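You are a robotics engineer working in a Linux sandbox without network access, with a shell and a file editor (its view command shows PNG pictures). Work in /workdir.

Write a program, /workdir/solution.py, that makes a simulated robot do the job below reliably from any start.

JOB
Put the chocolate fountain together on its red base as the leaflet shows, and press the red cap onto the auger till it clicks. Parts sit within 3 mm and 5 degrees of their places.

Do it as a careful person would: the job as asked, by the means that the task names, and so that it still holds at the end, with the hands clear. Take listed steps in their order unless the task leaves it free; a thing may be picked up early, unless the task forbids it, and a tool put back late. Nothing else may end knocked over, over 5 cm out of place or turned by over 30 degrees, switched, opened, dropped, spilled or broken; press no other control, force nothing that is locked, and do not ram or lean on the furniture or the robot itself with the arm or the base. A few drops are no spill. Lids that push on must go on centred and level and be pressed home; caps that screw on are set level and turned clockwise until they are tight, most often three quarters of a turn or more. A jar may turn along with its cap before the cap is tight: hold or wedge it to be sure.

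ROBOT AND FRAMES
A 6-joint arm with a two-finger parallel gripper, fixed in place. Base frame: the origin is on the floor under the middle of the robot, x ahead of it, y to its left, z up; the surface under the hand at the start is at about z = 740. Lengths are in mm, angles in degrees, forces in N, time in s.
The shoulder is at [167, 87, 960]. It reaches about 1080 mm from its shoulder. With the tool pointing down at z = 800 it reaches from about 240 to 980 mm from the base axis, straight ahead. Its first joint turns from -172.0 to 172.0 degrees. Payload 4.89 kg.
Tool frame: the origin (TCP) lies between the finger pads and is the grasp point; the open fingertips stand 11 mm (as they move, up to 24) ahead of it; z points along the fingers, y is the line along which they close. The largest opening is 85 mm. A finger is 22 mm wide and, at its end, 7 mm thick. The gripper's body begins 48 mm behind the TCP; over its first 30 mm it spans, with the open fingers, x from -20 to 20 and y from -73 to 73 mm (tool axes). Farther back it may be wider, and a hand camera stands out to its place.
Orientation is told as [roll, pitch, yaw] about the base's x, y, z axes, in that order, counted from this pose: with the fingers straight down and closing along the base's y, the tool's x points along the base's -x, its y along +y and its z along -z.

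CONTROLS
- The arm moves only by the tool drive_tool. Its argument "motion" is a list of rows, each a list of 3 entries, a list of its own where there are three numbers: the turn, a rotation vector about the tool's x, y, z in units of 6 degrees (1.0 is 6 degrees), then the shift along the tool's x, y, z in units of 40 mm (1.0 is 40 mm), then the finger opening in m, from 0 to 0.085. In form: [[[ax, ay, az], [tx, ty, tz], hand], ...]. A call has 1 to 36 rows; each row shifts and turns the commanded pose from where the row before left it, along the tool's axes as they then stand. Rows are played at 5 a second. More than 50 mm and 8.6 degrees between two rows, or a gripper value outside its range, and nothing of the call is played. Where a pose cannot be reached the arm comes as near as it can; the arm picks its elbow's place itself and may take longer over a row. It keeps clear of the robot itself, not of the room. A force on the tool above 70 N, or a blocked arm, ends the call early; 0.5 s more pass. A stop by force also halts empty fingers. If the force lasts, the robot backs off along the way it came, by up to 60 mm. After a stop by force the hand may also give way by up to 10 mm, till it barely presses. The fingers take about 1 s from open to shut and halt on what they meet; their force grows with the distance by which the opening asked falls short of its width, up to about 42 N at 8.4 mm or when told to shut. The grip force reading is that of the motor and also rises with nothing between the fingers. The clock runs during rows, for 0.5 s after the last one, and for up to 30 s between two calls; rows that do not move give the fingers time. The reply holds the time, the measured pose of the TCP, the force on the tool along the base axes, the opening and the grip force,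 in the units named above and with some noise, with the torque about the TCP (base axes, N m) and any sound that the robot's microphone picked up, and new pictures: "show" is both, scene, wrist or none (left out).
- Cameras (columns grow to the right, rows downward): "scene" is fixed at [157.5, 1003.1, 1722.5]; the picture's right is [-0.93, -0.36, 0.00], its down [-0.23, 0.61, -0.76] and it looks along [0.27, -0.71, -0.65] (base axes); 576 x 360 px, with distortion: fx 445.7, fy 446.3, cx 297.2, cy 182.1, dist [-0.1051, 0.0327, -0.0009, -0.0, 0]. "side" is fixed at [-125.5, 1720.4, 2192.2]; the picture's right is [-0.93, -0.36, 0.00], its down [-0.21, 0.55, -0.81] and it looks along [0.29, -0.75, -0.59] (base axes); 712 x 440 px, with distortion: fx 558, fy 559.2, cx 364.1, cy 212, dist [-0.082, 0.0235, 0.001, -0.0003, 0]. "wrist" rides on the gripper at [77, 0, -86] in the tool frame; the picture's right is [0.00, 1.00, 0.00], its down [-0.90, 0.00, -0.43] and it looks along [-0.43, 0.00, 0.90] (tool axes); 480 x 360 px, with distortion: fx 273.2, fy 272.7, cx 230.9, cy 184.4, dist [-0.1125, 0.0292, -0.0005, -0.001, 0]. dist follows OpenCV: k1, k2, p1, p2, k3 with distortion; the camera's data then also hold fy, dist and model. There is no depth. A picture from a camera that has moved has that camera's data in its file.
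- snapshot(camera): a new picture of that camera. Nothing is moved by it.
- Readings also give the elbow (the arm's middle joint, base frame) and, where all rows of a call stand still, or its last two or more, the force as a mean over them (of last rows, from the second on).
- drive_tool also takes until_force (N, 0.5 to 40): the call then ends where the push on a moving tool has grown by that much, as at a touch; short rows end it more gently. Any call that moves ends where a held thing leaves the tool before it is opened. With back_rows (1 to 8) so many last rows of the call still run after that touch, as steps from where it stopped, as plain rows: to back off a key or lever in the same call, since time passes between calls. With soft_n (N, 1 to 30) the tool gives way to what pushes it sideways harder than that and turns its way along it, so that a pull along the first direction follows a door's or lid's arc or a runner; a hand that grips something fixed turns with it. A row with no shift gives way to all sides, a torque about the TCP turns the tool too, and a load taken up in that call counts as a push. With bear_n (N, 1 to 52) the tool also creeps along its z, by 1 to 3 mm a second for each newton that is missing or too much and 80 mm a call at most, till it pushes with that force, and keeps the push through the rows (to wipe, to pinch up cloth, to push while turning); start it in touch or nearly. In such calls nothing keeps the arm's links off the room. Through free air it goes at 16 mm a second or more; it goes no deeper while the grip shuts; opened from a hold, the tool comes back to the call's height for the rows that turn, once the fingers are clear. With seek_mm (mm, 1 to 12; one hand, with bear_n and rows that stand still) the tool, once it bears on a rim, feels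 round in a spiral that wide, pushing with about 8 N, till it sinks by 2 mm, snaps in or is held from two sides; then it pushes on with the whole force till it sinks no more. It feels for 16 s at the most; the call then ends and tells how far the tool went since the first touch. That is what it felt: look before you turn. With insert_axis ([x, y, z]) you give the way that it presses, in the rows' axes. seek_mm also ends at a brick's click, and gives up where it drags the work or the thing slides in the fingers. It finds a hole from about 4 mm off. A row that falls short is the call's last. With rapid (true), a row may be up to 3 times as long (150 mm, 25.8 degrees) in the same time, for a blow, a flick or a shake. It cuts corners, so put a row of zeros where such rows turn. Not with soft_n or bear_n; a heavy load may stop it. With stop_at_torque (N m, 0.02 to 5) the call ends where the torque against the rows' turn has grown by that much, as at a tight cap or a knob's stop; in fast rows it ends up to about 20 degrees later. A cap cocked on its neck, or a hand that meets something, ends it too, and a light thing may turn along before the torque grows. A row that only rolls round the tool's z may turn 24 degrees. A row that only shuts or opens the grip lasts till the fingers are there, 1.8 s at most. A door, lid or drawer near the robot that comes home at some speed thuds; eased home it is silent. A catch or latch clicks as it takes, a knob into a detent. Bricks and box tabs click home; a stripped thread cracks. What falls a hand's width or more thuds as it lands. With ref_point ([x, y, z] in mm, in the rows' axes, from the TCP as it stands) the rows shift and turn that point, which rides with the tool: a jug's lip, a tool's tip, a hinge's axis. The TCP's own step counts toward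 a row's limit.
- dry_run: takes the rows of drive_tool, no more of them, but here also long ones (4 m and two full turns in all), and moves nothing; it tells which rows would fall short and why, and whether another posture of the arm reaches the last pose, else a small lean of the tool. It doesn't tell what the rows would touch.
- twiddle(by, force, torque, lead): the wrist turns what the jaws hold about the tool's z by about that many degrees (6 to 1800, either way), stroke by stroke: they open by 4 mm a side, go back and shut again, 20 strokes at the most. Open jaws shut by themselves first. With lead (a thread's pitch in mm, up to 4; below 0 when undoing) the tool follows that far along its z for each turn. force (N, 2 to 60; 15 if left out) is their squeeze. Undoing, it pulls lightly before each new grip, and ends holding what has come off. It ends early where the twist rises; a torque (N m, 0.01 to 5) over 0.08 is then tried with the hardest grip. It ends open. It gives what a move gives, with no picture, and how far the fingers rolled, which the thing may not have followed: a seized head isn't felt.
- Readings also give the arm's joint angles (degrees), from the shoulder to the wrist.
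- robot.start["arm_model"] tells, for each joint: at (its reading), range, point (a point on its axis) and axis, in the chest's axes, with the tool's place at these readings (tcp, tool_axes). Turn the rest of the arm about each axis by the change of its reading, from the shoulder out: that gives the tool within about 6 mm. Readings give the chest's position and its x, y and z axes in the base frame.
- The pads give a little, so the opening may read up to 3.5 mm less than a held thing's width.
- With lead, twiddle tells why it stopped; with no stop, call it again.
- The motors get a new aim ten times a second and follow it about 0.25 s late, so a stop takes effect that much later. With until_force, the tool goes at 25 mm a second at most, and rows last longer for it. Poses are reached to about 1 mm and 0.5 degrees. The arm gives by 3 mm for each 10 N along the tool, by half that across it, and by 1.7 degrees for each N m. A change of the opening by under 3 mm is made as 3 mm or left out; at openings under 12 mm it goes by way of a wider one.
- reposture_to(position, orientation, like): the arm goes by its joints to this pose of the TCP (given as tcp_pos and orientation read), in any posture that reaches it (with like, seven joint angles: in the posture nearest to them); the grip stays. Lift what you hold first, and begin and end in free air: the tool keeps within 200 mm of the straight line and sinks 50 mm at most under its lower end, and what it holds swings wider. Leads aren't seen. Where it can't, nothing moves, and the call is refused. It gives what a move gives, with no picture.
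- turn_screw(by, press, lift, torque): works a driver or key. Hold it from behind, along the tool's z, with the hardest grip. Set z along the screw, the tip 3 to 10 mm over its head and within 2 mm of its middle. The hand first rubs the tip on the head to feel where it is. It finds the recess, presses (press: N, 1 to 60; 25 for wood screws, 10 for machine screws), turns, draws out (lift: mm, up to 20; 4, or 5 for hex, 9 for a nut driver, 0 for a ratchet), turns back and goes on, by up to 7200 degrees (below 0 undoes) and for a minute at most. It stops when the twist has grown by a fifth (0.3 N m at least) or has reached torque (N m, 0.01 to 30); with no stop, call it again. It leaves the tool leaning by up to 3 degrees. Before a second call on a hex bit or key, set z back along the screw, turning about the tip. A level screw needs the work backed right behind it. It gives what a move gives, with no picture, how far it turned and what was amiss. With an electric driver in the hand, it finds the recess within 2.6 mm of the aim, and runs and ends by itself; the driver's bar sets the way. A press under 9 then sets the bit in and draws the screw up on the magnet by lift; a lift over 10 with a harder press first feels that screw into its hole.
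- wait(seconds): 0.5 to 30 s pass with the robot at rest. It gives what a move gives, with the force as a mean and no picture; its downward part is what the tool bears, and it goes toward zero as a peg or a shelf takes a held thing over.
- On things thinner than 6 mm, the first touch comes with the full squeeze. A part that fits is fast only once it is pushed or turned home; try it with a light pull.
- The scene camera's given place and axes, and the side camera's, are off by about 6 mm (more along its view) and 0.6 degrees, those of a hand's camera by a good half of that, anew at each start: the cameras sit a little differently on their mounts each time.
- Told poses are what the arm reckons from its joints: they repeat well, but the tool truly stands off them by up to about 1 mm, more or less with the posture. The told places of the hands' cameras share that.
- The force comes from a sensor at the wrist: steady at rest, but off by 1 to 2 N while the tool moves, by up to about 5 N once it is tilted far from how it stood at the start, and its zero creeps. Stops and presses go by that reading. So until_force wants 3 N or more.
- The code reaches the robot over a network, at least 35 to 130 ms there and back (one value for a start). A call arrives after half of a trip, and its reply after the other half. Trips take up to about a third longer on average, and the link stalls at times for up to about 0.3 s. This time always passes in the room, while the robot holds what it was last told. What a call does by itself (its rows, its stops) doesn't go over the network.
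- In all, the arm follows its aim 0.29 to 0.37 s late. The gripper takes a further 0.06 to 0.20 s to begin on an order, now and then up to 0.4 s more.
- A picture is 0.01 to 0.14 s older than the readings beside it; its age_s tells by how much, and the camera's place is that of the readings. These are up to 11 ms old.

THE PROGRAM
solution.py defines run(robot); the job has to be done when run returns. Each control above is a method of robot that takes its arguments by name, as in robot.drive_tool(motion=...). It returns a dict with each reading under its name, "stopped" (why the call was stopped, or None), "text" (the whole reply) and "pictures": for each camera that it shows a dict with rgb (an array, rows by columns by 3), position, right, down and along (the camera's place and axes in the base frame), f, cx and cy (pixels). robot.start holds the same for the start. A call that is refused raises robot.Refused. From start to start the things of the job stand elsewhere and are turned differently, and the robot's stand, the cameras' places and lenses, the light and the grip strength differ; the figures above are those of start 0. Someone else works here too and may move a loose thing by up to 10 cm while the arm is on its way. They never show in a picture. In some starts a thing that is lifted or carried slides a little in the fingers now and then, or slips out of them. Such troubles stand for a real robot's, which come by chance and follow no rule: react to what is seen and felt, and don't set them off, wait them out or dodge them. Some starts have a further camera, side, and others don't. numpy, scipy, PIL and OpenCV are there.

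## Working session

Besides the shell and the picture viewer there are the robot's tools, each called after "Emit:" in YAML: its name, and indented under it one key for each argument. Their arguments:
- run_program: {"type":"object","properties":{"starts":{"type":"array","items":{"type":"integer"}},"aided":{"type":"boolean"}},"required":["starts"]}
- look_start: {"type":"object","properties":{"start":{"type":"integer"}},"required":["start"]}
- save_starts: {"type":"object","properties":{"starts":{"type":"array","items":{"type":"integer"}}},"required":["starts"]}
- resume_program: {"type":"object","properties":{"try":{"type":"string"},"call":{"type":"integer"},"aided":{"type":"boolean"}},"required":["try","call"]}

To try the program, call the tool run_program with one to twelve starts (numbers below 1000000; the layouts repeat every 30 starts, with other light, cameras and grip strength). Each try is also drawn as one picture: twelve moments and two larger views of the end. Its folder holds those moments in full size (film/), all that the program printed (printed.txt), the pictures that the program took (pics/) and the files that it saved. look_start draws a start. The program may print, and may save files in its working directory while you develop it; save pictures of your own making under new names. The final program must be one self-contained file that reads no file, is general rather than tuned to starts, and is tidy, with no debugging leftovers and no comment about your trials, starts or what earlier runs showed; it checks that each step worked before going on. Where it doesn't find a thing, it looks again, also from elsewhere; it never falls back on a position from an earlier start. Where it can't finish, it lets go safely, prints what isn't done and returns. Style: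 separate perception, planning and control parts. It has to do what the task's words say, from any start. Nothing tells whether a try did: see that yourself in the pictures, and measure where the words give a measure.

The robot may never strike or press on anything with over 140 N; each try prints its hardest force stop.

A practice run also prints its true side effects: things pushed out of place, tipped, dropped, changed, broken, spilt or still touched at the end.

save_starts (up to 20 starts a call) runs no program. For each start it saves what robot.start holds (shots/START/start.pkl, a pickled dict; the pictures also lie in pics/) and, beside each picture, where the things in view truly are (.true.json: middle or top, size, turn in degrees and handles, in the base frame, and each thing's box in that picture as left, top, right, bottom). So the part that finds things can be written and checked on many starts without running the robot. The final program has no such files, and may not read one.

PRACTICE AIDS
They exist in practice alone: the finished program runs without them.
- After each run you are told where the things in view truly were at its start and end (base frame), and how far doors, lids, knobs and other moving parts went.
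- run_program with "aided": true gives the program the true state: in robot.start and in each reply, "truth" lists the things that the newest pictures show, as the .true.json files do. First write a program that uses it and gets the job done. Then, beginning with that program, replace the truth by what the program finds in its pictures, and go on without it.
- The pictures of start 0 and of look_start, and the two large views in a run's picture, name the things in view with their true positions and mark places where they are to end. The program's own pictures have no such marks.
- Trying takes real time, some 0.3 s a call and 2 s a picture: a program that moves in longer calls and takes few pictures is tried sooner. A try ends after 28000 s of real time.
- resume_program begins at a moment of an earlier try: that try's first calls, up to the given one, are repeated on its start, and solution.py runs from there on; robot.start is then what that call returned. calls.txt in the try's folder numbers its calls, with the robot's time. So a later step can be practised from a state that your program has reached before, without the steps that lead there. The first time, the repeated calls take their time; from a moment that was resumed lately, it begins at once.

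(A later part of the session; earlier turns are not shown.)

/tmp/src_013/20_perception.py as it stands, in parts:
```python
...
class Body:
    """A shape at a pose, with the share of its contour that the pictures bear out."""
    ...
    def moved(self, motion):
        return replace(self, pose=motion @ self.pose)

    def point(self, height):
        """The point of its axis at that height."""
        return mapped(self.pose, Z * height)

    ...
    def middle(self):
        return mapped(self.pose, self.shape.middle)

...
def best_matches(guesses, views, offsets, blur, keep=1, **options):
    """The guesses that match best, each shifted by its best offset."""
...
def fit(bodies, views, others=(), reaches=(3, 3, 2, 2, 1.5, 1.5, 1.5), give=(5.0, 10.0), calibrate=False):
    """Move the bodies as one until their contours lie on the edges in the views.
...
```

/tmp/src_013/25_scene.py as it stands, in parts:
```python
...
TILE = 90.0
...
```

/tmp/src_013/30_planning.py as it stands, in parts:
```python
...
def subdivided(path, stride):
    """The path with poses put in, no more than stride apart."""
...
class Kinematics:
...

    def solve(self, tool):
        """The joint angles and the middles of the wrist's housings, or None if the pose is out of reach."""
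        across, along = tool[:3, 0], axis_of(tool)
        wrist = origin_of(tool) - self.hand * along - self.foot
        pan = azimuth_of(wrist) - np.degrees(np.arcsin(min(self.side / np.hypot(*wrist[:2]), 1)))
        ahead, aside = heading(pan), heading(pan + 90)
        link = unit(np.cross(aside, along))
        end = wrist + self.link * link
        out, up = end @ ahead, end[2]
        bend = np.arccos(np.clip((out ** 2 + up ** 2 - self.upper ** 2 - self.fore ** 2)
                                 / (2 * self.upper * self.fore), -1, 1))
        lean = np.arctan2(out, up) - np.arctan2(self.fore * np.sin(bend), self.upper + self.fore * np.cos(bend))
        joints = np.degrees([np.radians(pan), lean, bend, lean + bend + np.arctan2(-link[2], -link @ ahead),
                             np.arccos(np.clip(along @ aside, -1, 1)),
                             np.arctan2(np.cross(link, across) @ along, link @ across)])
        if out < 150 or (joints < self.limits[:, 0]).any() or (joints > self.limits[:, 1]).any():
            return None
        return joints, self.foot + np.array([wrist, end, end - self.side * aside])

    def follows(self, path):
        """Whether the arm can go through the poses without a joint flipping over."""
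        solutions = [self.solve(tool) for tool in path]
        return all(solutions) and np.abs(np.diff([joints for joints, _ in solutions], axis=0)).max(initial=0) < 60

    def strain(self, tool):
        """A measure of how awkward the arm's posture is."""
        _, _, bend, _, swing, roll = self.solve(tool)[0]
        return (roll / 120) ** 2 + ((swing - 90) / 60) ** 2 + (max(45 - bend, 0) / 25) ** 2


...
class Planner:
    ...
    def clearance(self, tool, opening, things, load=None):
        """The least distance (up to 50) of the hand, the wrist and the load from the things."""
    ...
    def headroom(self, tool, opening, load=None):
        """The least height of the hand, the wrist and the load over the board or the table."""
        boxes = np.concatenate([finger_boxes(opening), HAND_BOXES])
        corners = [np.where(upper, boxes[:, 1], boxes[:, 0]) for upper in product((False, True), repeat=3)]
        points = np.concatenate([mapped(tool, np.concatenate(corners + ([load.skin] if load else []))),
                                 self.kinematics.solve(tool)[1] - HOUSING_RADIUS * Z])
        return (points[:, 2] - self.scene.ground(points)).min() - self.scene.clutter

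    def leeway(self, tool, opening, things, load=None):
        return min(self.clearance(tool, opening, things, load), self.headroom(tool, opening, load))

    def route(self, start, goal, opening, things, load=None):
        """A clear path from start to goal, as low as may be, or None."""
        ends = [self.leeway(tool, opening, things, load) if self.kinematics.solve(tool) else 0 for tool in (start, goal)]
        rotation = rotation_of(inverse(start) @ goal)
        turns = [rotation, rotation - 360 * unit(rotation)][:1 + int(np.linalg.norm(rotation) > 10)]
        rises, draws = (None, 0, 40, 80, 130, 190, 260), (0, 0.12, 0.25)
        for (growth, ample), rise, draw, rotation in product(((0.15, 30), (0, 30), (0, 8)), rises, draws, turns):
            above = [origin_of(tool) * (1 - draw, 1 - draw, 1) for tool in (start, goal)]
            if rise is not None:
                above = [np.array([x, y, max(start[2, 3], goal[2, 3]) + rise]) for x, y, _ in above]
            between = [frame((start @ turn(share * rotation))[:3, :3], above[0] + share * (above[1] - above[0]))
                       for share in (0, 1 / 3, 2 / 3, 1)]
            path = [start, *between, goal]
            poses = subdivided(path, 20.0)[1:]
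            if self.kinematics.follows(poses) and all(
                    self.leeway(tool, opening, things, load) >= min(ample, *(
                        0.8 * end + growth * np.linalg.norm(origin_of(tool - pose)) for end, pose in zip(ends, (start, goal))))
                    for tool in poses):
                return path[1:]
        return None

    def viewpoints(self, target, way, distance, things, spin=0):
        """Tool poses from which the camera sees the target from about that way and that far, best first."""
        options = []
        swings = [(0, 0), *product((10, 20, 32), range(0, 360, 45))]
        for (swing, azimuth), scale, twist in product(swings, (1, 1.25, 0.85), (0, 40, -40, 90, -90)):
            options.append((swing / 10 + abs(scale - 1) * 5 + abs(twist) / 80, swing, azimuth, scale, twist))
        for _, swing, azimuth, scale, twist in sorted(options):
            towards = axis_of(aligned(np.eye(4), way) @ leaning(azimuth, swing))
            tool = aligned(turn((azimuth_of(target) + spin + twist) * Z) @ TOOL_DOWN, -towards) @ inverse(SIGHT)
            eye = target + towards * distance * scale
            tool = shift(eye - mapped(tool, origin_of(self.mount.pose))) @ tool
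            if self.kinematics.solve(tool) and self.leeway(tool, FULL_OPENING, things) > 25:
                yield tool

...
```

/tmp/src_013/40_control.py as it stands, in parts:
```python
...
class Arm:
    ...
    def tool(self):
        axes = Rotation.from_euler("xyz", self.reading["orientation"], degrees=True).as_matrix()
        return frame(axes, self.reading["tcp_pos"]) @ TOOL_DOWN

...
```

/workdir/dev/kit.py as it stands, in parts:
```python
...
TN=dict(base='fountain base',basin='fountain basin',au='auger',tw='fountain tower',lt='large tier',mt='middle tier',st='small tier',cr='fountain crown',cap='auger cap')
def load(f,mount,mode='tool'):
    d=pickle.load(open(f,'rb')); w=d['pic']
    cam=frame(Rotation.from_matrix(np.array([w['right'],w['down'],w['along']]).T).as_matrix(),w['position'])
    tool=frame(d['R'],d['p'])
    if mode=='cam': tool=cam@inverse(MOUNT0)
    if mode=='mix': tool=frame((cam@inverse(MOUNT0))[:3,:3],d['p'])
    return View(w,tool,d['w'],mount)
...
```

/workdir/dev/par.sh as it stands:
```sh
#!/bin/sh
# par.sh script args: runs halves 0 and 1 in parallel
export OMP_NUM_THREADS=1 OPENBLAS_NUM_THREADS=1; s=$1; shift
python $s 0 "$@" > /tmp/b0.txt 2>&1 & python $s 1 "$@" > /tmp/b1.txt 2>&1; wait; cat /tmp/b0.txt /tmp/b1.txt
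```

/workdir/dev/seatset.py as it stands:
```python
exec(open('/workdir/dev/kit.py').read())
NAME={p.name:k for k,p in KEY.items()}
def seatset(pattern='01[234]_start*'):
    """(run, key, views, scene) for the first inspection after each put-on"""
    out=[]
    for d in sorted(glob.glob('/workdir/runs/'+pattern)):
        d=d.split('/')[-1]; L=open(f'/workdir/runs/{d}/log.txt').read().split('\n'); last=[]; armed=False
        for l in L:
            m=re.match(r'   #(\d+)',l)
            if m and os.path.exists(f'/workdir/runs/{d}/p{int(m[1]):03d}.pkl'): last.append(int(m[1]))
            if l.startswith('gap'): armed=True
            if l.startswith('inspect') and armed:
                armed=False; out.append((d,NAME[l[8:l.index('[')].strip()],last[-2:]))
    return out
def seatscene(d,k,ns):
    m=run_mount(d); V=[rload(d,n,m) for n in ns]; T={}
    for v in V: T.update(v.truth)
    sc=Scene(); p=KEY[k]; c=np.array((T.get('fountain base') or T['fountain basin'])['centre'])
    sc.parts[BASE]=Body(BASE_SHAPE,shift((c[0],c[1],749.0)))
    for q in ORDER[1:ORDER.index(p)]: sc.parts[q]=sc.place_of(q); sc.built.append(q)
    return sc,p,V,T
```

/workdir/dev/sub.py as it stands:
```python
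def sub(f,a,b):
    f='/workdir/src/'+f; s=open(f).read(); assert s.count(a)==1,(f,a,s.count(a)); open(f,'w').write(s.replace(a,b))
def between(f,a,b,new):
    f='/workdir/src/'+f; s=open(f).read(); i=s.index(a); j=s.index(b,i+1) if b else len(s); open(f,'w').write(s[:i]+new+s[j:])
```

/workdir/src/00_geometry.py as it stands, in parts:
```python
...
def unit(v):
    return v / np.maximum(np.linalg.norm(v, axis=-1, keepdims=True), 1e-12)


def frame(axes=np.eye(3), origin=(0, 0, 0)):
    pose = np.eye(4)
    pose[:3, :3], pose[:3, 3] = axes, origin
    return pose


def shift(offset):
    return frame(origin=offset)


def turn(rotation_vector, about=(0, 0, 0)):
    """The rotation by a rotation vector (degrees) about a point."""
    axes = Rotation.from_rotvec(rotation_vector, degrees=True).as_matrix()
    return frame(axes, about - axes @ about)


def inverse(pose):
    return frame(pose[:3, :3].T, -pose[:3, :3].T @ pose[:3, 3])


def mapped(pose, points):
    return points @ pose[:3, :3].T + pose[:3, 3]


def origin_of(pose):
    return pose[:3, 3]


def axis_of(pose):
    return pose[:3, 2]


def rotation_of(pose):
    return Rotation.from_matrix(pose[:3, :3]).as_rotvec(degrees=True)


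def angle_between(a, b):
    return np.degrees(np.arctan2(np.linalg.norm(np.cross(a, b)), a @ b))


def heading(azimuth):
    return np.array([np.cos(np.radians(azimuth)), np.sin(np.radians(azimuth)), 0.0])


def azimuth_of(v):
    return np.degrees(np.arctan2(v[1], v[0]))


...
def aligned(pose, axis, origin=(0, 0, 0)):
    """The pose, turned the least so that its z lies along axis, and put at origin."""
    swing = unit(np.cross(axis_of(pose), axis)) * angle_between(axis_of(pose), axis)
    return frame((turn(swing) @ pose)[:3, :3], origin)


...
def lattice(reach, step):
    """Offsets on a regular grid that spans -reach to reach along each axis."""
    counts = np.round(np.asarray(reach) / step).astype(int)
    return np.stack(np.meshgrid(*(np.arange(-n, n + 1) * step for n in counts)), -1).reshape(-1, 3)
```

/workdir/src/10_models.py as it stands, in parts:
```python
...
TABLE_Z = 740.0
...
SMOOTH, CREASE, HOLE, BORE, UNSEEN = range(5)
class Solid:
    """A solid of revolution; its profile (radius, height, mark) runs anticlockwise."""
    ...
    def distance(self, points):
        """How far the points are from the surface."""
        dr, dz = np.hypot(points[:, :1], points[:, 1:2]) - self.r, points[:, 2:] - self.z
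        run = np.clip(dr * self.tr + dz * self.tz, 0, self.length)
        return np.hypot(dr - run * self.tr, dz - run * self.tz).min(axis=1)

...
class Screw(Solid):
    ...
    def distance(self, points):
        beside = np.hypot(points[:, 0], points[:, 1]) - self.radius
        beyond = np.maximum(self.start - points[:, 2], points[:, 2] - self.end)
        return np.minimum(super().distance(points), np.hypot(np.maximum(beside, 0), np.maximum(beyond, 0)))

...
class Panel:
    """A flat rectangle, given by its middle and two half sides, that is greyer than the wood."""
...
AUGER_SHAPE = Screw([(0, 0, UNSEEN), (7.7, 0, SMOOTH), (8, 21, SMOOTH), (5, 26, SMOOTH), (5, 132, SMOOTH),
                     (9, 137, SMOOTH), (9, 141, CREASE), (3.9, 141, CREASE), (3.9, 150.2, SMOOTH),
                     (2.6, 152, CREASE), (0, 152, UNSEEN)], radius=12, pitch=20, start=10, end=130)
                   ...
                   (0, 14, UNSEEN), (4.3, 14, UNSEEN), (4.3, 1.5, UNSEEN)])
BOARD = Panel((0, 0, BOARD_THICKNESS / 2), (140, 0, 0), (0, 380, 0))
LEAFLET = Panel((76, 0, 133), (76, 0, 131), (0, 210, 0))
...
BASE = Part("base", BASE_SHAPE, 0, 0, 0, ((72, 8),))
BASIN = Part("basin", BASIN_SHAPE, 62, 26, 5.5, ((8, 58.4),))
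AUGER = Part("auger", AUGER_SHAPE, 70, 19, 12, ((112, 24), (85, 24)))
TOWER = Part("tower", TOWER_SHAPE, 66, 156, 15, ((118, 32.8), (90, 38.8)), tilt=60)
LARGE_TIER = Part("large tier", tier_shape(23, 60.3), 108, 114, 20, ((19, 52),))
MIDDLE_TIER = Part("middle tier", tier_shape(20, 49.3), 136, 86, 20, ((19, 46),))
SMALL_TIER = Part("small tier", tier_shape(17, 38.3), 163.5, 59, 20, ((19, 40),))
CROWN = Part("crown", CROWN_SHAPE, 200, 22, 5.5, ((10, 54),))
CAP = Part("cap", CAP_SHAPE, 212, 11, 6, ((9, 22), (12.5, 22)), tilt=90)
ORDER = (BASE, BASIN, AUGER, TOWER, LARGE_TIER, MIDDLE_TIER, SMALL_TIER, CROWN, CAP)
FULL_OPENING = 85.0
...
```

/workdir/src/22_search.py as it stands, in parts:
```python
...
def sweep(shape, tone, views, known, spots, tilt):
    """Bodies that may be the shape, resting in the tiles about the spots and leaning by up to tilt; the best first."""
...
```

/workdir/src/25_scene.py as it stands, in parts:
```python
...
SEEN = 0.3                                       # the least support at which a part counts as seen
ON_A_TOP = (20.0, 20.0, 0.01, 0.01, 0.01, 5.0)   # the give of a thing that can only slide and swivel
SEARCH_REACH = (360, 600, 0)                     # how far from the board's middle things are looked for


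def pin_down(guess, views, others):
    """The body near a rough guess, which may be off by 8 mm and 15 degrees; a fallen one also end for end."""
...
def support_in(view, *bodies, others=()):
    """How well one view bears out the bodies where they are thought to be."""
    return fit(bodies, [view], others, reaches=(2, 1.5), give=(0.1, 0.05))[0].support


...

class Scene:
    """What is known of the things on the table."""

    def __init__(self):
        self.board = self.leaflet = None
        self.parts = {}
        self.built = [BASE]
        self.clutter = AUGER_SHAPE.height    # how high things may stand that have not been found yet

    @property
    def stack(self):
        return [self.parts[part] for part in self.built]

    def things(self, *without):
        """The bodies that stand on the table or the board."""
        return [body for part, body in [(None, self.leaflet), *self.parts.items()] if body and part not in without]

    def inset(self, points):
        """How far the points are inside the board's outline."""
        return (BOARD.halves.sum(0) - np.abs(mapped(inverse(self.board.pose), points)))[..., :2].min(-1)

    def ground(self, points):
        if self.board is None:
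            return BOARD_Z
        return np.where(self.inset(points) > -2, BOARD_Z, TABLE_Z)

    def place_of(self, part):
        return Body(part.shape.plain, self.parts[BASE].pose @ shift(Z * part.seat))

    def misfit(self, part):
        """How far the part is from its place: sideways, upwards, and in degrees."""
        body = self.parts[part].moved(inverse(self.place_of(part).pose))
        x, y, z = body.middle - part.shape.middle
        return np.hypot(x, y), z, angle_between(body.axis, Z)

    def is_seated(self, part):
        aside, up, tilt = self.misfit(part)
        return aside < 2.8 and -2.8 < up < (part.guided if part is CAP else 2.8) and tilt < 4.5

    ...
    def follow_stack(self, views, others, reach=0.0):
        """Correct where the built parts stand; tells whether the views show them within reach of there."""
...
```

```bash
cd /workdir && cat > dev/t_seat.py <<'EOF'
exec(open('/workdir/dev/seatset.py').read())
def log(*a): pass
G=(1,1,1,.7,.7,.7)
for d,k,ns in seatset()[int(sys.argv[1])::2]:
    if k not in ('lt','mt','st','cr','tw'): continue
    sc,p,V,T=seatscene(d,k,ns)
    if abs(T[TN[k]]['centre'][2]-(749+p.seat+p.shape.height/2))>3: continue
    sc.follow_stack(V,[sc.place_of(p)],reach=6)
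    pl=sc.place_of(p); tight=fit([pl],V,sc.stack,give=G)[0]; free=pin_down(pl,V,sc.stack)
    sc.parts[p]=free; mis=np.array(sc.misfit(p)); sc.parts[p]=tight; mt=np.array(sc.misfit(p))
    sup=[support_in(v,tight,others=sc.stack) for v in V]
    sc.parts[p]=pl; sc.built.append(p); q=ORDER[ORDER.index(p)+1]
    ab=fit([sc.place_of(q)],V,sc.stack,give=G)[0]; abf=pin_down(sc.place_of(q),V,sc.stack)
    print(k.ljust(3),d,'tight %.2f'%tight.support,np.array(sup),mt,'free %.2f'%free.support,mis,' next absent %.2f %.2f'%(ab.support,abf.support),flush=True)
EOF
time dev/par.sh dev/t_seat.py | sort
```

```text
cr  013_start11 tight 0.64 [0.66 0.58] [ 1.77 -0.03  0.09] free 0.64 [ 1.82 -0.02  0.15]  next absent 0.14 0.29
cr  013_start12 tight 0.61 [0.58 0.6 ] [0.51 0.23 0.16] free 0.62 [0.54 0.24 0.33]  next absent 0.15 0.27
cr  013_start16 tight 0.55 [0.54 0.54] [ 0.73 -0.39  0.17] free 0.55 [ 0.85 -0.5   0.6 ]  next absent 0.11 0.27
cr  013_start19 tight 0.65 [0.64 0.62] [0.48 0.27 0.13] free 0.66 [0.5  0.26 0.24]  next absent 0.17 0.29
cr  013_start2 tight 0.62 [0.55 0.66] [0.78 0.4  0.2 ] free 0.62 [0.77 0.42 0.32]  next absent 0.14 0.21
cr  013_start22 tight 0.55 [0.53 0.55] [1.13 0.21 0.19] free 0.56 [1.17 0.2  0.5 ]  next absent 0.08 0.27
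cr  013_start23 tight 0.65 [0.64 0.61] [0.12 0.31 0.24] free 0.64 [0.09 0.32 0.47]  next absent 0.09 0.31
cr  013_start7 tight 0.62 [0.66 0.56] [0.87 0.15 0.42] free 0.63 [0.92 0.14 0.84]  next absent 0.10 0.31
cr  013_start8 tight 0.62 [0.56 0.63] [0.98 0.59 0.22] free 0.62 [0.97 0.62 0.34]  next absent 0.14 0.29
lt  012_start10 tight 0.46 [0.55 0.35] [0.75 1.15 0.97] free 0.46 [1.43 1.21 0.9 ]  next absent 0.15 0.21
lt  012_start11 tight 0.55 [0.55 0.54] [0.56 0.73 0.35] free 0.56 [0.52 0.77 0.42]  next absent 0.13 0.26
lt  012_start11 tight 0.58 [0.57 0.55] [1.14 0.67 0.41] free 0.57 [1.15 0.7  0.44]  next absent 0.13 0.29
lt  012_start12 tight 0.52 [0.52 0.51] [0.72 1.21 0.31] free 0.52 [0.74 1.34 0.34]  next absent 0.14 0.22
lt  012_start12 tight 0.53 [0.53 0.52] [1.27 0.96 0.18] free 0.53 [1.33 1.01 0.28]  next absent 0.14 0.21
lt  012_start13 tight 0.43 [0.42 0.45] [0.46 1.18 0.37] free 0.43 [0.4  1.25 0.53]  next absent 0.13 0.21
lt  012_start13 tight 0.47 [0.58 0.34] [0.69 0.99 0.61] free 0.48 [0.54 1.16 1.16]  next absent 0.16 0.25
lt  012_start15 tight 0.58 [0.57 0.58] [0.24 0.69 0.25] free 0.59 [0.25 0.74 0.3 ]  next absent 0.15 0.22
lt  012_start15 tight 0.60 [0.57 0.61] [0.66 0.83 0.25] free 0.61 [0.67 0.89 0.29]  next absent 0.14 0.23
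lt  012_start15 tight 0.61 [0.58 0.63] [0.69 0.63 0.24] free 0.61 [0.7  0.7  0.29]  next absent 0.15 0.27
lt  012_start15 tight 0.62 [0.6  0.62] [0.53 0.75 0.27] free 0.63 [0.53 0.8  0.31]  next absent 0.17 0.21
lt  012_start19 tight 0.61 [0.58 0.61] [0.71 0.85 0.18] free 0.61 [0.72 0.91 0.24]  next absent 0.13 0.22
lt  012_start2 tight 0.60 [0.57 0.6 ] [0.58 0.83 0.07] free 0.60 [0.59 0.87 0.09]  next absent 0.17 0.21
lt  012_start2 tight 0.60 [0.57 0.6 ] [0.78 0.9  0.07] free 0.60 [0.79 0.94 0.05]  next absent 0.15 0.24
lt  012_start2 tight 0.61 [0.55 0.63] [0.72 0.72 0.12] free 0.61 [0.73 0.76 0.14]  next absent 0.16 0.21
lt  012_start2 tight 0.61 [0.56 0.64] [1.13 0.82 0.09] free 0.61 [1.14 0.87 0.09]  next absent 0.15 0.21
lt  012_start2 tight 0.61 [0.6  0.59] [0.45 1.07 0.06] free 0.61 [0.46 1.12 0.07]  next absent 0.15 0.22
lt  012_start2 tight 0.65 [0.61 0.63] [0.25 0.91 0.07] free 0.65 [0.26 0.96 0.1 ]  next absent 0.17 0.24
lt  012_start22 tight 0.57 [0.53 0.6 ] [0.63 0.84 0.14] free 0.57 [0.65 0.9  0.18]  next absent 0.15 0.23
lt  012_start22 tight 0.59 [0.59 0.56] [0.56 0.72 0.13] free 0.59 [0.58 0.76 0.17]  next absent 0.15 0.24
lt  012_start22 tight 0.59 [0.59 0.58] [0.11 0.87 0.2 ] free 0.59 [0.11 0.93 0.24]  next absent 0.15 0.25
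lt  012_start23 tight 0.51 [0.5  0.51] [1.03 1.11 0.56] free 0.51 [0.74 0.98 2.13]  next absent 0.14 0.20
lt  012_start26 tight 0.45 [0.51 0.38] [0.6  1.33 0.53] free 0.45 [0.58 1.46 0.68]  next absent 0.16 0.21
lt  012_start7 tight 0.57 [0.54 0.6 ] [0.5  0.95 0.03] free 0.58 [0.52 1.03 0.01]  next absent 0.17 0.25
lt  012_start7 tight 0.61 [0.54 0.64] [0.7  0.73 0.1 ] free 0.61 [0.72 0.83 0.16]  next absent 0.15 0.22
lt  012_start8 tight 0.54 [0.55 0.52] [0.51 1.03 0.31] free 0.54 [0.52 1.12 0.36]  next absent 0.15 0.27
lt  012_start8 tight 0.56 [0.56 0.54] [1.52 0.87 0.13] free 0.52 [1.8  0.99 1.22]  next absent 0.16 0.24
lt  012_start8 tight 0.57 [0.58 0.54] [0.42 0.8  0.16] free 0.57 [0.42 0.84 0.2 ]  next absent 0.15 0.22
lt  013_start10 tight 0.47 [0.49 0.45] [1.35 1.08 0.13] free 0.47 [1.37 1.15 0.11]  next absent 0.12 0.23
lt  013_start11 tight 0.52 [0.49 0.57] [0.91 0.7  0.55] free 0.52 [0.66 0.73 1.39]  next absent 0.14 0.26
lt  013_start12 tight 0.51 [0.48 0.52] [0.85 0.95 0.2 ] free 0.51 [0.89 1.01 0.28]  next absent 0.13 0.23
lt  013_start16 tight 0.56 [0.58 0.53] [0.52 0.86 0.53] free 0.56 [0.49 0.95 0.67]  next absent 0.14 0.23
lt  013_start19 tight 0.62 [0.58 0.62] [1.2  1.02 0.42] free 0.62 [1.22 1.07 0.43]  next absent 0.13 0.22
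lt  013_start2 tight 0.64 [0.62 0.61] [0.5  0.6  0.05] free 0.64 [0.51 0.63 0.05]  next absent 0.16 0.24
lt  013_start22 tight 0.54 [0.55 0.52] [0.08 1.08 0.31] free 0.54 [0.08 1.15 0.34]  next absent 0.12 0.25
lt  013_start23 tight 0.47 [0.49 0.44] [0.53 0.93 0.34] free 0.48 [0.65 1.01 0.49]  next absent 0.14 0.23
lt  013_start7 tight 0.59 [0.54 0.6 ] [0.64 0.73 0.2 ] free 0.59 [0.65 0.78 0.22]  next absent 0.15 0.24
lt  013_start8 tight 0.56 [0.55 0.56] [1.39 0.96 0.15] free 0.56 [1.42 1.02 0.14]  next absent 0.16 0.22
lt  014_start202 tight 0.63 [0.61 0.63] [0.76 0.54 0.3 ] free 0.63 [0.77 0.59 0.36]  next absent 0.16 0.23
lt  014_start209 tight 0.62 [0.59 0.61] [0.39 1.12 0.13] free 0.62 [0.4  1.17 0.16]  next absent 0.14 0.26
mt  012_start11 tight 0.45 [0.51 0.36] [0.57 0.29 0.32] free 0.45 [0.58 0.33 0.39]  next absent 0.13 0.21
mt  012_start11 tight 0.47 [0.39 0.51] [1.06 0.38 0.21] free 0.47 [1.08 0.41 0.25]  next absent 0.14 0.20
mt  012_start11 tight 0.49 [0.53 0.4 ] [0.54 0.4  0.31] free 0.49 [0.55 0.46 0.39]  next absent 0.15 0.22
mt  012_start19 tight 0.44 [0.42 0.43] [0.77 0.69 0.18] free 0.44 [0.78 0.79 0.25]  next absent 0.13 0.21
mt  012_start7 tight 0.47 [0.46 0.45] [0.07 0.54 0.1 ] free 0.47 [0.07 0.58 0.11]  next absent 0.15 0.21
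mt  012_start7 tight 0.49 [0.48 0.47] [0.66 0.39 0.09] free 0.49 [0.67 0.44 0.1 ]  next absent 0.15 0.23
mt  013_start0 tight 0.49 [0.47 0.48] [1.21 0.87 0.18] free 0.49 [1.22 0.98 0.24]  next absent 0.14 0.24
mt  013_start10 tight 0.31 [0.3 0.3] [0.08 0.75 0.26] free 0.32 [0.07 0.86 0.35]  next absent 0.12 0.18
mt  013_start11 tight 0.48 [0.51 0.4 ] [1.1  0.53 0.35] free 0.48 [1.13 0.59 0.43]  next absent 0.14 0.23
mt  013_start12 tight 0.41 [0.41 0.38] [1.06 0.53 0.07] free 0.36 [0.81 1.75 1.04]  next absent 0.15 0.22
mt  013_start16 tight 0.23 [0.19 0.25] [0.97 0.27 0.2 ] free 0.39 [2.25 0.77 0.55]  next absent 0.10 0.17
mt  013_start19 tight 0.44 [0.42 0.43] [0.42 0.65 0.24] free 0.44 [0.43 0.72 0.31]  next absent 0.14 0.19
mt  013_start2 tight 0.47 [0.44 0.45] [0.36 0.37 0.06] free 0.46 [0.38 0.43 0.1 ]  next absent 0.14 0.20
mt  013_start22 tight 0.45 [0.38 0.49] [0.19 0.66 0.26] free 0.45 [0.19 0.72 0.32]  next absent 0.14 0.23
mt  013_start23 tight 0.40 [0.4  0.37] [0.91 0.59 0.1 ] free 0.35 [1.86 0.61 1.89]  next absent 0.12 0.19
mt  013_start7 tight 0.44 [0.41 0.44] [0.75 0.48 0.2 ] free 0.44 [0.77 0.54 0.26]  next absent 0.16 0.25
mt  013_start8 tight 0.54 [0.51 0.52] [0.68 0.34 0.09] free 0.54 [0.69 0.37 0.12]  next absent 0.16 0.25
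mt  014_start202 tight 0.48 [0.43 0.51] [0.35 0.07 0.05] free 0.48 [0.37 0.05 0.14]  next absent 0.15 0.20
mt  014_start209 tight 0.49 [0.48 0.46] [0.51 0.34 0.16] free 0.49 [0.52 0.4  0.24]  next absent 0.15 0.21
st  013_start10 tight 0.33 [0.29 0.35] [1.26 0.5  0.26] free 0.32 [1.26 0.82 0.52]  next absent 0.13 0.11
st  013_start11 tight 0.50 [0.44 0.52] [ 0.68 -0.45  0.24] free 0.50 [ 0.69 -0.53  0.34]  next absent 0.13 0.14
st  013_start12 tight 0.46 [0.4  0.48] [0.62 0.38 0.27] free 0.46 [0.62 0.52 0.47]  next absent 0.12 0.14
st  013_start16 tight 0.40 [0.39 0.37] [1.07 0.54 0.23] free 0.30 [ 2.59 -4.8   2.07]  next absent 0.14 0.13
st  013_start19 tight 0.46 [0.41 0.47] [0.79 0.33 0.2 ] free 0.46 [0.8  0.41 0.3 ]  next absent 0.13 0.14
st  013_start2 tight 0.47 [0.45 0.44] [ 0.68 -0.34  0.08] free 0.46 [ 0.69 -0.4   0.11]  next absent 0.13 0.15
st  013_start22 tight 0.49 [0.46 0.48] [0.72 0.34 0.24] free 0.49 [0.72 0.39 0.33]  next absent 0.13 0.16
st  013_start23 tight 0.40 [0.37 0.4 ] [0.1  0.9  0.13] free 0.41 [0.05 1.24 0.59]  next absent 0.12 0.19
st  013_start7 tight 0.46 [0.47 0.4 ] [0.73 0.19 0.06] free 0.45 [0.74 0.23 0.09]  next absent 0.15 0.17
st  013_start8 tight 0.48 [0.45 0.47] [0.53 0.35 0.2 ] free 0.47 [0.55 0.44 0.25]  next absent 0.14 0.16
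tw  012_start10 tight 0.49 [0.47 0.51] [0.38 0.25 0.2 ] free 0.49 [0.39 0.26 0.21]  next absent 0.10 0.16
tw  012_start11 tight 0.61 [0.63 0.58] [0.55 0.03 0.31] free 0.61 [0.56 0.03 0.32]  next absent 0.13 0.17
tw  012_start12 tight 0.60 [0.57 0.61] [0.16 0.25 0.04] free 0.60 [0.16 0.25 0.04]  next absent 0.12 0.17
tw  012_start13 tight 0.55 [0.61 0.53] [0.26 0.51 0.06] free 0.56 [0.26 0.52 0.06]  next absent 0.12 0.18
tw  012_start15 tight 0.63 [0.64 0.59] [ 0.81 -0.07  0.04] free 0.63 [ 0.82 -0.08  0.04]  next absent 0.17 0.19
tw  012_start19 tight 0.59 [0.57 0.6 ] [0.72 0.16 0.13] free 0.59 [0.73 0.16 0.14]  next absent 0.15 0.17
tw  012_start2 tight 0.56 [0.53 0.58] [0.72 0.05 0.16] free 0.56 [0.72 0.05 0.17]  next absent 0.14 0.18
tw  012_start22 tight 0.57 [0.58 0.55] [0.56 0.45 0.16] free 0.57 [0.56 0.47 0.16]  next absent 0.15 0.18
tw  012_start23 tight 0.56 [0.56 0.54] [1.   0.01 0.25] free 0.56 [1.02 0.02 0.26]  next absent 0.12 0.18
tw  012_start26 tight 0.48 [0.46 0.49] [0.86 0.4  0.08] free 0.48 [0.89 0.42 0.1 ]  next absent 0.12 0.17
tw  012_start7 tight 0.57 [0.57 0.58] [0.51 0.03 0.14] free 0.57 [0.52 0.04 0.15]  next absent 0.15 0.20
tw  012_start8 tight 0.54 [0.6  0.49] [0.76 0.2  0.05] free 0.54 [0.78 0.2  0.05]  next absent 0.13 0.19
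tw  013_start0 tight 0.51 [0.61 0.45] [0.28 0.39 0.03] free 0.51 [0.31 0.46 0.04]  next absent 0.15 0.19
tw  013_start10 tight 0.51 [0.48 0.52] [0.38 0.36 0.09] free 0.51 [0.38 0.37 0.09]  next absent 0.10 0.15
tw  013_start11 tight 0.61 [0.63 0.57] [0.39 0.05 0.45] free 0.61 [0.4  0.05 0.47]  next absent 0.13 0.16
tw  013_start12 tight 0.60 [0.62 0.55] [0.66 0.37 0.15] free 0.60 [0.67 0.38 0.15]  next absent 0.12 0.17
tw  013_start16 tight 0.56 [0.53 0.56] [0.35 0.07 0.24] free 0.56 [0.35 0.07 0.24]  next absent 0.13 0.17
tw  013_start19 tight 0.58 [0.58 0.57] [0.83 0.1  0.17] free 0.58 [0.84 0.1  0.17]  next absent 0.13 0.18
tw  013_start2 tight 0.60 [0.55 0.62] [0.8  0.16 0.23] free 0.60 [0.81 0.16 0.22]  next absent 0.15 0.16
tw  013_start22 tight 0.53 [0.58 0.51] [0.74 0.36 0.17] free 0.54 [0.75 0.39 0.17]  next absent 0.15 0.19
tw  013_start23 tight 0.56 [0.57 0.52] [0.78 0.09 0.02] free 0.56 [0.8  0.09 0.03]  next absent 0.13 0.19
tw  013_start7 tight 0.59 [0.58 0.58] [1.24 0.02 0.2 ] free 0.59 [1.29 0.01 0.22]  next absent 0.10 0.19
tw  013_start8 tight 0.56 [0.49 0.61] [0.46 0.4  0.26] free 0.56 [0.45 0.41 0.27]  next absent 0.13 0.20
tw  014_start202 tight 0.49 [0.29 0.66] [0.8  0.22 0.07] free 0.54 [ 1.37 -1.11  0.27]  next absent 0.11 0.20
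tw  014_start203 tight 0.56 [0.54 0.57] [0.37 0.46 0.16] free 0.56 [0.38 0.47 0.16]  next absent 0.13 0.18
tw  014_start209 tight 0.60 [0.57 0.61] [0.55 0.11 0.06] free 0.60 [0.56 0.11 0.05]  next absent 0.16 0.20
real	1m10.159s
user	1m59.287s
sys	0m0.759s
```

```bash
cd /workdir && cp -r src /tmp/src_pre015 && cat dev/sub.py && python - <<'EOF'
exec(open('/workdir/dev/sub.py').read())
f='/workdir/src/10_models.py'
sub(f,'''BOARD = Panel(''','''PEG_SHAPE = Solid([(0, 0, UNSEEN), (4, 0, UNSEEN), (4, 20, UNSEEN), (0, 20, UNSEEN)])    # the auger stands on it
BOARD = Panel(''')

f='/workdir/src/25_scene.py'
between(f,'class Scene:','''    def inset(self, points):''','''class Scene:
    """What is known of the things on the table."""

    def __init__(self):
        self.board, self.fixtures, self.parts, self.built = None, {}, {}, [BASE]
        self.clutter = AUGER_SHAPE.height    # how high things may stand that have not been found yet

    @property
    def stack(self):
        return [self.parts[part] for part in self.built]

    @property
    def next_part(self):
        return next((part for part in ORDER if part not in self.built), None)

    def things(self, *without):
        """The bodies that stand on the table or the board."""
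        return [body for key, body in [*self.fixtures.items(), *self.parts.items()] if key not in without]

''')
s=open(f).read()
i=s.index('    def is_seated(self, part):')
s=s[:i]+'''    def is_on_fountain(self, part):
        return part is not BASE and self.misfit(part)[0] < 15

    def is_seated(self, part):
        aside, up, tilt = self.misfit(part)
        return aside < 2.8 and -2.8 < up < (part.guided if part is CAP else 2.8) and tilt < 4.5

    def add_to_stack(self, part):
        """Take a seated part as one of the built ones, in line with them."""
        place = self.place_of(part)
        self.parts[part] = replace(place, pose=aligned(self.parts[part].pose, place.axis, origin_of(place.pose)))
        self.built.append(part)

    def stand_upright(self):
        """Take a base that leans by no more than the measurement's error as upright."""
        base = self.parts[BASE]
        if angle_between(base.axis, Z) < 2:
            self.parts[BASE] = replace(base, pose=aligned(base.pose, Z, base.point(60) - 60 * Z))

    def find_board(self, views, around):
        guesses = [Body(BOARD, shift((*around[:2], TABLE_Z)) @ turn(yaw * Z)) for yaw in range(-20, 21, 4)]
        rough = best_matches(guesses, views, lattice((250, 300, 0), 10.0), 4.0, spacing=24)
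        if rough[0].support > 0.35:
            self.board = fit(rough, views, self.things(), reaches=(8, 6, 4, 3, 2), give=ON_A_TOP)[0]
        return self.board

    def find_leaflet(self, views):
        behind = self.board.pose @ shift(200 * X)
        guesses = [Body(LEAFLET, behind @ turn(yaw * Z)) for yaw in range(-12, 13, 3)]
        rough = best_matches(guesses, views, lattice((40, 250, 0), 5.0), 2.5, spacing=10)
        leaflet = fit(rough, views, self.things(LEAFLET), reaches=(5, 4, 3, 2), give=ON_A_TOP)[0]
        if leaflet.support > 0.2:
            self.fixtures[LEAFLET] = leaflet

    def follow_stack(self, views, others, reach=0.0, slack=0.0):
        """Correct where the built parts stand, if they are off by more than slack.

        Tells whether the views show them within reach of where they were.
        """
        stack, give = self.stack, (1.0, 1.0, 0.3, 0.02, 0.02, 0.02)
        if reach:
            widest = max(stack, key=lambda body: body.shape.radius)
            found = best_matches([widest], views, lattice((reach, reach, 0), 3.0), 2.5, others=others)[0]
            stack = [body.moved(shift(found.middle - widest.middle)) for body in stack]
            if np.linalg.norm(found.middle - widest.middle) > 15:
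                give = (3.0, 3.0, 3.0, 1.0, 1.0, 0.02)
        fitted = fit(stack, views, others, give=give)
        log('  stack', fitted[0].support, fitted[0].middle - self.stack[0].middle)
        if fitted[0].support > SEEN and np.linalg.norm(fitted[0].middle - self.stack[0].middle) > slack:
            self.parts.update(zip(self.built, fitted))
        return fitted[0].support > SEEN

    def measure(self, part, views):
        """Pin the part down in close views; tells whether they show it."""
        others, benefit = self.things(part), 1.0
        body = pin_down(self.parts[part], views, others)
        if self.is_on_fountain(part):
            self.follow_stack(views, [body], reach=9)
            others = self.things(part)
            seated = fit([self.place_of(part)], views, others, give=(1.0, 0.7))[0]
            log('  seated/free', seated.support, body.support)
            if EXPECTED * seated.support > body.support:
                body, benefit = seated, EXPECTED
        supports = benefit * np.array([support_in(view, body, others=others) for view in views])
        log('inspect', part.name, body.middle, body.axis, supports, 'moved', body.middle - self.parts[part].middle)
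        if supports.min() < 0.6 * SEEN or supports.mean() < 0.95 * SEEN:
            return False
        self.parts[part] = body
        return True

    def settled(self, body):
        """The body, seen from afar, set on the ground unless some other thing bears it; None if it can't rest there."""
        skin = body.skin[::3]
        height = (skin[:, 2] - self.ground(skin)).min()
        if height > 0 and any(thing.shape.distance(mapped(inverse(thing.pose), skin)).min() < 5
                              for thing in self.things(LEAFLET)):
            return body
        return body.moved(shift(-height * Z)) if abs(height) < min(0.4 * body.shape.height, 15) else None

    def search(self, part, views, fallen=True):
        """Look for the part all over the table, and if it may have fallen also on the fountain."""
        self.parts.pop(part, None)
        tone, known = "red" if part is CAP else part.shape.tone, self.things()
        spots = mapped(self.board.pose, lattice(SEARCH_REACH, TILE))
        spots[:, 2] = self.ground(spots)
        found = [sweep(part.shape, tone, views, known, spots, part.tilt)]
        if fallen and part is not BASE:
            foot = self.stack[0].point(BASIN.seat)
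            top = max(body.point(body.shape.height)[2] for body in self.stack)
            levels = [foot + Z * rise + lattice((TILE, TILE, 0), TILE) for rise in np.arange(9, top - foot[2], 15)]
            found.append(sweep(part.shape, tone, views, known, np.concatenate([spots, *levels]), 180))
            if part is self.next_part:
                found.append(fit([self.place_of(part)], views, known, give=(1.0, 0.7)))
        best = [next(filter(None, map(self.settled, bodies)), None) for bodies in found]
        log('search', part.name, [b and (round(float(b.support), 2), b.middle.round(), round(angle_between(b.axis, Z))) for b in best])
        best = [body for body in best if body and body.support > 0.7 * SEEN]
        if best:
            self.parts[part] = max(best, key=lambda body: body.support)

    def confirm(self, part, views):
        """Tells whether views from afar show the part about where it is thought to be."""
        body, others = self.parts[part], self.things(part)
        fitted = fit([body], views, others)[0]
        log('  confirm', part.name, fitted.support, fitted.middle - body.middle)
        if fitted.support > SEEN and np.linalg.norm(fitted.middle - body.middle) > 3:
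            self.parts[part] = fitted
        return fitted.support > SEEN

    def update(self, views):
        """Bring everything up to date with views of the whole table; tells whether the fountain is there."""
        if not self.follow_stack(views, self.things(*self.built), reach=110, slack=2.5):
            if len(self.built) > 1:
                return False
            base = self.parts[BASE]
            self.search(BASE, views)
            if self.parts.setdefault(BASE, base) is base:
                return False
        top = self.built[-1]
        if top is not BASE and not self.confirm(top, views):
            self.built.pop()
        gone = [part for part in SEARCH_ORDER
                if part not in self.built and not (part in self.parts and self.confirm(part, views))]
        for part in gone:
            self.parts.pop(part, None)
        for part in gone:
            self.search(part, views)
        return True
'''
s=s.replace('''SEARCH_REACH = (360, 600, 0)                     # how far from the board's middle things are looked for
''','''EXPECTED = 1.2                                   # how much more the support counts for a part in its place
SEARCH_REACH = (360, 600, 0)                     # how far from the board's middle things are looked for
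SEARCH_ORDER = (BASIN, LARGE_TIER, MIDDLE_TIER, SMALL_TIER, CROWN, AUGER, CAP, TOWER)
''')
open(f,'w').write(s)
EOF
```

```text
def sub(f,a,b):
    f='/workdir/src/'+f; s=open(f).read(); assert s.count(a)==1,(f,a,s.count(a)); open(f,'w').write(s.replace(a,b))
def between(f,a,b,new):
    f='/workdir/src/'+f; s=open(f).read(); i=s.index(a); j=s.index(b,i+1) if b else len(s); open(f,'w').write(s[:i]+new+s[j:])Traceback (most recent call last):
  File "<stdin>", line 3, in <module>
  File "<string>", line 2, in sub
FileNotFoundError: [Errno 2] No such file or directory: '/workdir/src//workdir/src/10_models.py'
```

```bash
cd /workdir && sed -i "s#f='/workdir/src/'+f;#f='/workdir/src/'+f.split('/')[-1];#" dev/sub.py && python - <<'EOF'
exec(open('/workdir/dev/sub.py').read())
f='/workdir/src/10_models.py'
sub(f,'''BOARD = Panel(''','''PEG_SHAPE = Solid([(0, 0, UNSEEN), (4, 0, UNSEEN), (4, 20, UNSEEN), (0, 20, UNSEEN)])    # the auger stands on it
BOARD = Panel(''')

f='/workdir/src/25_scene.py'
between(f,'class Scene:','''    def inset(self, points):''','''class Scene:
    """What is known of the things on the table."""

    def __init__(self):
        self.board, self.fixtures, self.parts, self.built = None, {}, {}, [BASE]
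        self.clutter = AUGER_SHAPE.height    # how high things may stand that have not been found yet

    @property
    def stack(self):
        return [self.parts[part] for part in self.built]

    @property
    def next_part(self):
        return next((part for part in ORDER if part not in self.built), None)

    def things(self, *without):
        """The bodies that stand on the table or the board."""
        return [body for key, body in [*self.fixtures.items(), *self.parts.items()] if key not in without]

''')
s=open(f).read()
i=s.index('    def is_seated(self, part):')
s=s[:i]+'''    def is_on_fountain(self, part):
        return part is not BASE and self.misfit(part)[0] < 15

    def is_seated(self, part):
        aside, up, tilt = self.misfit(part)
        return aside < 2.8 and -2.8 < up < (part.guided if part is CAP else 2.8) and tilt < 4.5

    def add_to_stack(self, part):
        """Take a seated part as one of the built ones, in line with them."""
        place = self.place_of(part)
        self.parts[part] = replace(place, pose=aligned(self.parts[part].pose, place.axis, origin_of(place.pose)))
        self.built.append(part)

    def stand_upright(self):
        """Take a base that leans by no more than the measurement's error as upright."""
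        base = self.parts[BASE]
        if angle_between(base.axis, Z) < 2:
            self.parts[BASE] = replace(base, pose=aligned(base.pose, Z, base.point(60) - 60 * Z))

    def find_board(self, views, around):
        guesses = [Body(BOARD, shift((*around[:2], TABLE_Z)) @ turn(yaw * Z)) for yaw in range(-20, 21, 4)]
        rough = best_matches(guesses, views, lattice((250, 300, 0), 10.0), 4.0, spacing=24)
        if rough[0].support > 0.35:
            self.board = fit(rough, views, self.things(), reaches=(8, 6, 4, 3, 2), give=ON_A_TOP)[0]
        return self.board

    def find_leaflet(self, views):
        behind = self.board.pose @ shift(200 * X)
        guesses = [Body(LEAFLET, behind @ turn(yaw * Z)) for yaw in range(-12, 13, 3)]
        rough = best_matches(guesses, views, lattice((40, 250, 0), 5.0), 2.5, spacing=10)
        leaflet = fit(rough, views, self.things(LEAFLET), reaches=(5, 4, 3, 2), give=ON_A_TOP)[0]
        if leaflet.support > 0.2:
            self.fixtures[LEAFLET] = leaflet

    def follow_stack(self, views, others, reach=0.0, slack=0.0):
        """Correct where the built parts stand, if they are off by more than slack.

        Tells whether the views show them within reach of where they were.
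        """
        stack, give = self.stack, (1.0, 1.0, 0.3, 0.02, 0.02, 0.02)
        if reach:
            widest = max(stack, key=lambda body: body.shape.radius)
            found = best_matches([widest], views, lattice((reach, reach, 0), 3.0), 2.5, others=others)[0]
            stack = [body.moved(shift(found.middle - widest.middle)) for body in stack]
            if np.linalg.norm(found.middle - widest.middle) > 15:
                give = (3.0, 3.0, 3.0, 1.0, 1.0, 0.02)
        fitted = fit(stack, views, others, give=give)
        log('  stack', fitted[0].support, fitted[0].middle - self.stack[0].middle)
        if fitted[0].support > SEEN and np.linalg.norm(fitted[0].middle - self.stack[0].middle) > slack:
            self.parts.update(zip(self.built, fitted))
        return fitted[0].support > SEEN

    def in_place(self, part, views):
        """The part as the views show it, supposing that it is in its place."""
        return fit([self.place_of(part)], views, self.things(part), give=(1.0, 0.7))[0]

    def measure(self, part, views):
        """Pin the part down in close views; tells whether they show it."""
        body, benefit = pin_down(self.parts[part], views, self.things(part)), 1.0
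        if self.is_on_fountain(part):
            self.follow_stack(views, [] if part in self.built else [body], reach=9)
            seated = self.in_place(part, views)
            log('  seated/free', seated.support, body.support)
            if EXPECTED * seated.support > body.support:
                body, benefit = seated, EXPECTED
        supports = benefit * np.array([support_in(view, body, others=self.things(part)) for view in views])
        log('inspect', part.name, body.middle, body.axis, supports, 'moved', body.middle - self.parts[part].middle)
        if supports.min() < 0.6 * SEEN or supports.mean() < 0.95 * SEEN:
            return False
        self.parts[part] = body
        return True

    def settled(self, part, body):
        """The body, seen from afar, set on the ground unless some other thing bears it; None if it can't rest there."""
        skin = body.skin[::3]
        height = (skin[:, 2] - self.ground(skin)).min()
        if height > 0 and any(thing.shape.distance(mapped(inverse(thing.pose), skin)).min() < 5
                              for thing in self.things(part, LEAFLET)):
            return body
        return body.moved(shift(-height * Z)) if abs(height) < min(0.4 * body.shape.height, 15) else None

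    def search(self, part, views, fallen=False):
        """Look for the part all over the table; if it may have fallen, in any pose and also on the fountain."""
        tone, known = "red" if part is CAP else part.shape.tone, self.things(part)
        spots = mapped(self.board.pose, lattice(SEARCH_REACH, TILE))
        spots[:, 2] = self.ground(spots)
        finds = [sweep(part.shape, tone, views, known, spots, part.tilt)]
        if fallen and part is not BASE:
            foot = self.stack[0].point(BASIN.seat)
            top = max(body.point(body.shape.height)[2] for body in self.stack)
            levels = [foot + Z * rise + lattice((TILE, TILE, 0), TILE) for rise in np.arange(9, top - foot[2], 15)]
            finds.append(sweep(part.shape, tone, views, known, np.concatenate([spots, *levels]), 180))
            if part is self.next_part:
                finds.append([self.in_place(part, views)])
        firsts = [next(filter(None, (self.settled(part, body) for body in bodies)), None) for bodies in finds]
        log('search', part.name, [b and (round(float(b.support), 2), b.middle.round(), round(angle_between(b.axis, Z))) for b in firsts])
        best = max(filter(None, firsts), key=lambda body: body.support, default=None)
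        if best and best.support > (1.15 if part in self.parts else 0.7) * SEEN:
            self.parts[part] = best

    def confirm(self, part, views):
        """Tells whether views from afar show the part about where it is thought to be."""
        body = self.parts[part]
        fitted = fit([body], views, self.things(part))[0]
        log('  confirm', part.name, fitted.support, fitted.middle - body.middle)
        if fitted.support > SEEN and np.linalg.norm(fitted.middle - body.middle) > 3:
            self.parts[part] = fitted
        return fitted.support > SEEN

    def update(self, views):
        """Bring all up to date with views of the whole table; the fountain's top part may have been knocked off."""
        if not self.follow_stack(views, self.things(*self.built), reach=110, slack=2.5) and self.built == [BASE]:
            self.search(BASE, views)
        loose = sorted((part for part in SEARCH_ORDER if part not in self.built), key=self.parts.__contains__)
        for part in loose + self.built[1:][-1:]:
            if part not in self.parts or not self.confirm(part, views):
                self.search(part, views, fallen=True)
        top = self.built[-1]
        if top is not BASE and not self.is_seated(top):
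            self.built.pop()
'''
s=s.replace('''SEARCH_REACH = (360, 600, 0)                     # how far from the board's middle things are looked for
''','''EXPECTED = 1.2                                   # how much more the support counts for a part in its place
SEARCH_REACH = (360, 600, 0)                     # how far from the board's middle things are looked for
SEARCH_ORDER = (BASIN, LARGE_TIER, MIDDLE_TIER, SMALL_TIER, CROWN, AUGER, CAP, TOWER)
''')
open(f,'w').write(s)

f='/workdir/src/30_planning.py'
between(f,'    def solve(self, tool):','    def strain(self, tool):','''    def solve(self, tool):
        """The joint angles, and the middles of the wrist's housings."""
        across, along = tool[:3, 0], axis_of(tool)
        wrist = origin_of(tool) - self.hand * along - self.foot
        pan = azimuth_of(wrist) - np.degrees(np.arcsin(min(self.side / np.hypot(*wrist[:2]), 1)))
        ahead, aside = heading(pan), heading(pan + 90)
        link = unit(np.cross(aside, along))
        end = wrist + self.link * link
        out, up = end @ ahead, end[2]
        bend = np.arccos(np.clip((out ** 2 + up ** 2 - self.upper ** 2 - self.fore ** 2)
                                 / (2 * self.upper * self.fore), -1, 1)) if out > 150 else np.pi
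        lean = np.arctan2(out, up) - np.arctan2(self.fore * np.sin(bend), self.upper + self.fore * np.cos(bend))
        joints = np.degrees([np.radians(pan), lean, bend, lean + bend + np.arctan2(-link[2], -link @ ahead),
                             np.arccos(np.clip(along @ aside, -1, 1)),
                             np.arctan2(np.cross(link, across) @ along, link @ across)])
        return joints, self.foot + np.array([wrist, end, end - self.side * aside])

    def follows(self, path):
        """Whether the arm reaches the poses, and goes through them without a joint flipping over."""
        joints = np.array([self.solve(tool)[0] for tool in path])
        return (np.all((joints > self.limits[:, 0]) & (joints < self.limits[:, 1]))
                and np.abs(np.diff(joints, axis=0)).max(initial=0) < 60)

''')
between(f,'    def leeway(self','    def viewpoints(','''    def leeway(self, tool, opening, things, load=None):
        return np.array([self.clearance(tool, opening, things, load), self.headroom(tool, opening, load)])

    def route(self, start, goal, opening, things, load=None):
        """A clear path from start to goal, as low as may be, or None."""
        ends = np.array([self.leeway(tool, opening, things, load) for tool in (start, goal)])
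        ends -= 0.2 * np.abs(ends)

        def is_clear(tool, growth, ample):
            away = np.linalg.norm([origin_of(tool - start), origin_of(tool - goal)], axis=1, keepdims=True)
            return np.all(self.leeway(tool, opening, things, load) >= np.minimum((ends + growth * away).min(0), ample))

        rotation = rotation_of(inverse(start) @ goal)
        turns = [rotation, rotation - 360 * unit(rotation)][:1 + int(np.linalg.norm(rotation) > 10)]
        rises, draws = (None, 0, 40, 80, 130, 190, 260), (0, 0.12, 0.25)
        for margins, rise, draw, rotation in product(((0.15, 30), (0, 30), (0, 8)), rises, draws, turns):
            above = [origin_of(tool) * (1 - draw, 1 - draw, 1) for tool in (start, goal)]
            if rise is not None:
                above = [np.array([x, y, max(start[2, 3], goal[2, 3]) + rise]) for x, y, _ in above]
            between = [frame((start @ turn(share * rotation))[:3, :3], above[0] + share * (above[1] - above[0]))
                       for share in (0, 1 / 3, 2 / 3, 1)]
            path = [start, *between, goal]
            poses = subdivided(path, 20.0)[1:]
            if self.kinematics.follows(poses or [goal]) and all(is_clear(tool, *margins) for tool in poses):
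                return path[1:]
        return None

''')
sub(f,'''if self.kinematics.solve(tool) and self.leeway(tool, FULL_OPENING, things) > 25:''','''if self.kinematics.follows([tool]) and self.leeway(tool, FULL_OPENING, things).min() > 25:''')
EOF
python - <<'EOF'
import pickle
s=pickle.load(open('/workdir/shots/7/start.pkl','rb')); print(s['arm_model']['range'])
EOF
grep -v '^   #' runs/014_start208/log.txt | grep -v MOUNT | tail -22
```

```text
[[-170.0, 170.0], [-95.0, 112.0], [0.0, 0.0], [2.0, 164.0], [-66.0, 273.0], [-170.0, 170.0], [-175.0, 175.0]]
pre-grasp 0.69 [ 0.24  0.07 -0.2 ] slant [ 0.  0. -1.] 0.72
PROVOKED small tier 7 [744.28 -85.94 917.83]
DROPVIEWS small tier {'name': 'small tier', 'centre': [761.0, -85.0, 780.0], 'size': [76.0, 76.0, 30.0], 'yaw': 37.0, 'tilt': 28, 'foot_top_z': [744.0, 816.0]}
inspect crown [ 882.59 -136.24  760.74] [-0. -0.  1.] [0.71 0.62] moved [ 0.09 -1.01  0.99]
pre-grasp 0.7 [0.07 0.06 0.12] slant [ 0.  0. -1.] 0.34
PROVOKED crown 6 [735.41  10.73 929.18]
DROPVIEWS crown {'name': 'fountain crown', 'centre': [742.0, 18.0, 760.0], 'size': [54.0, 54.0, 22.0], 'yaw': 87.0, 'tilt': 0, 'foot_top_z': [749.0, 771.0]}
inspect cap [899.85 -49.52 760.16] [ 0.78 -0.63  0.01] [0.58 0.58] moved [ 0.51 -1.72  0.97]
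pre-grasp 0.62 [-0.03  0.05  0.12] slant [1. 0. 0.] 2.28
Traceback (most recent call last):
  File "solution.py", line 1572, in run
    try: _run(Spy(robot))
         ~~~~^^^^^^^^^^^^
  File "solution.py", line 1542, in run
    Job(robot).run()
    ~~~~~~~~~~~~~~^^
  File "solution.py", line 1599, in _drop_run
    poses = subdivided([arm.aim, *path], FAST)
                       ^^^^^^^^^^^^^^^^
TypeError: Value after * must be an iterable, not NoneType

cpu 35.23
```

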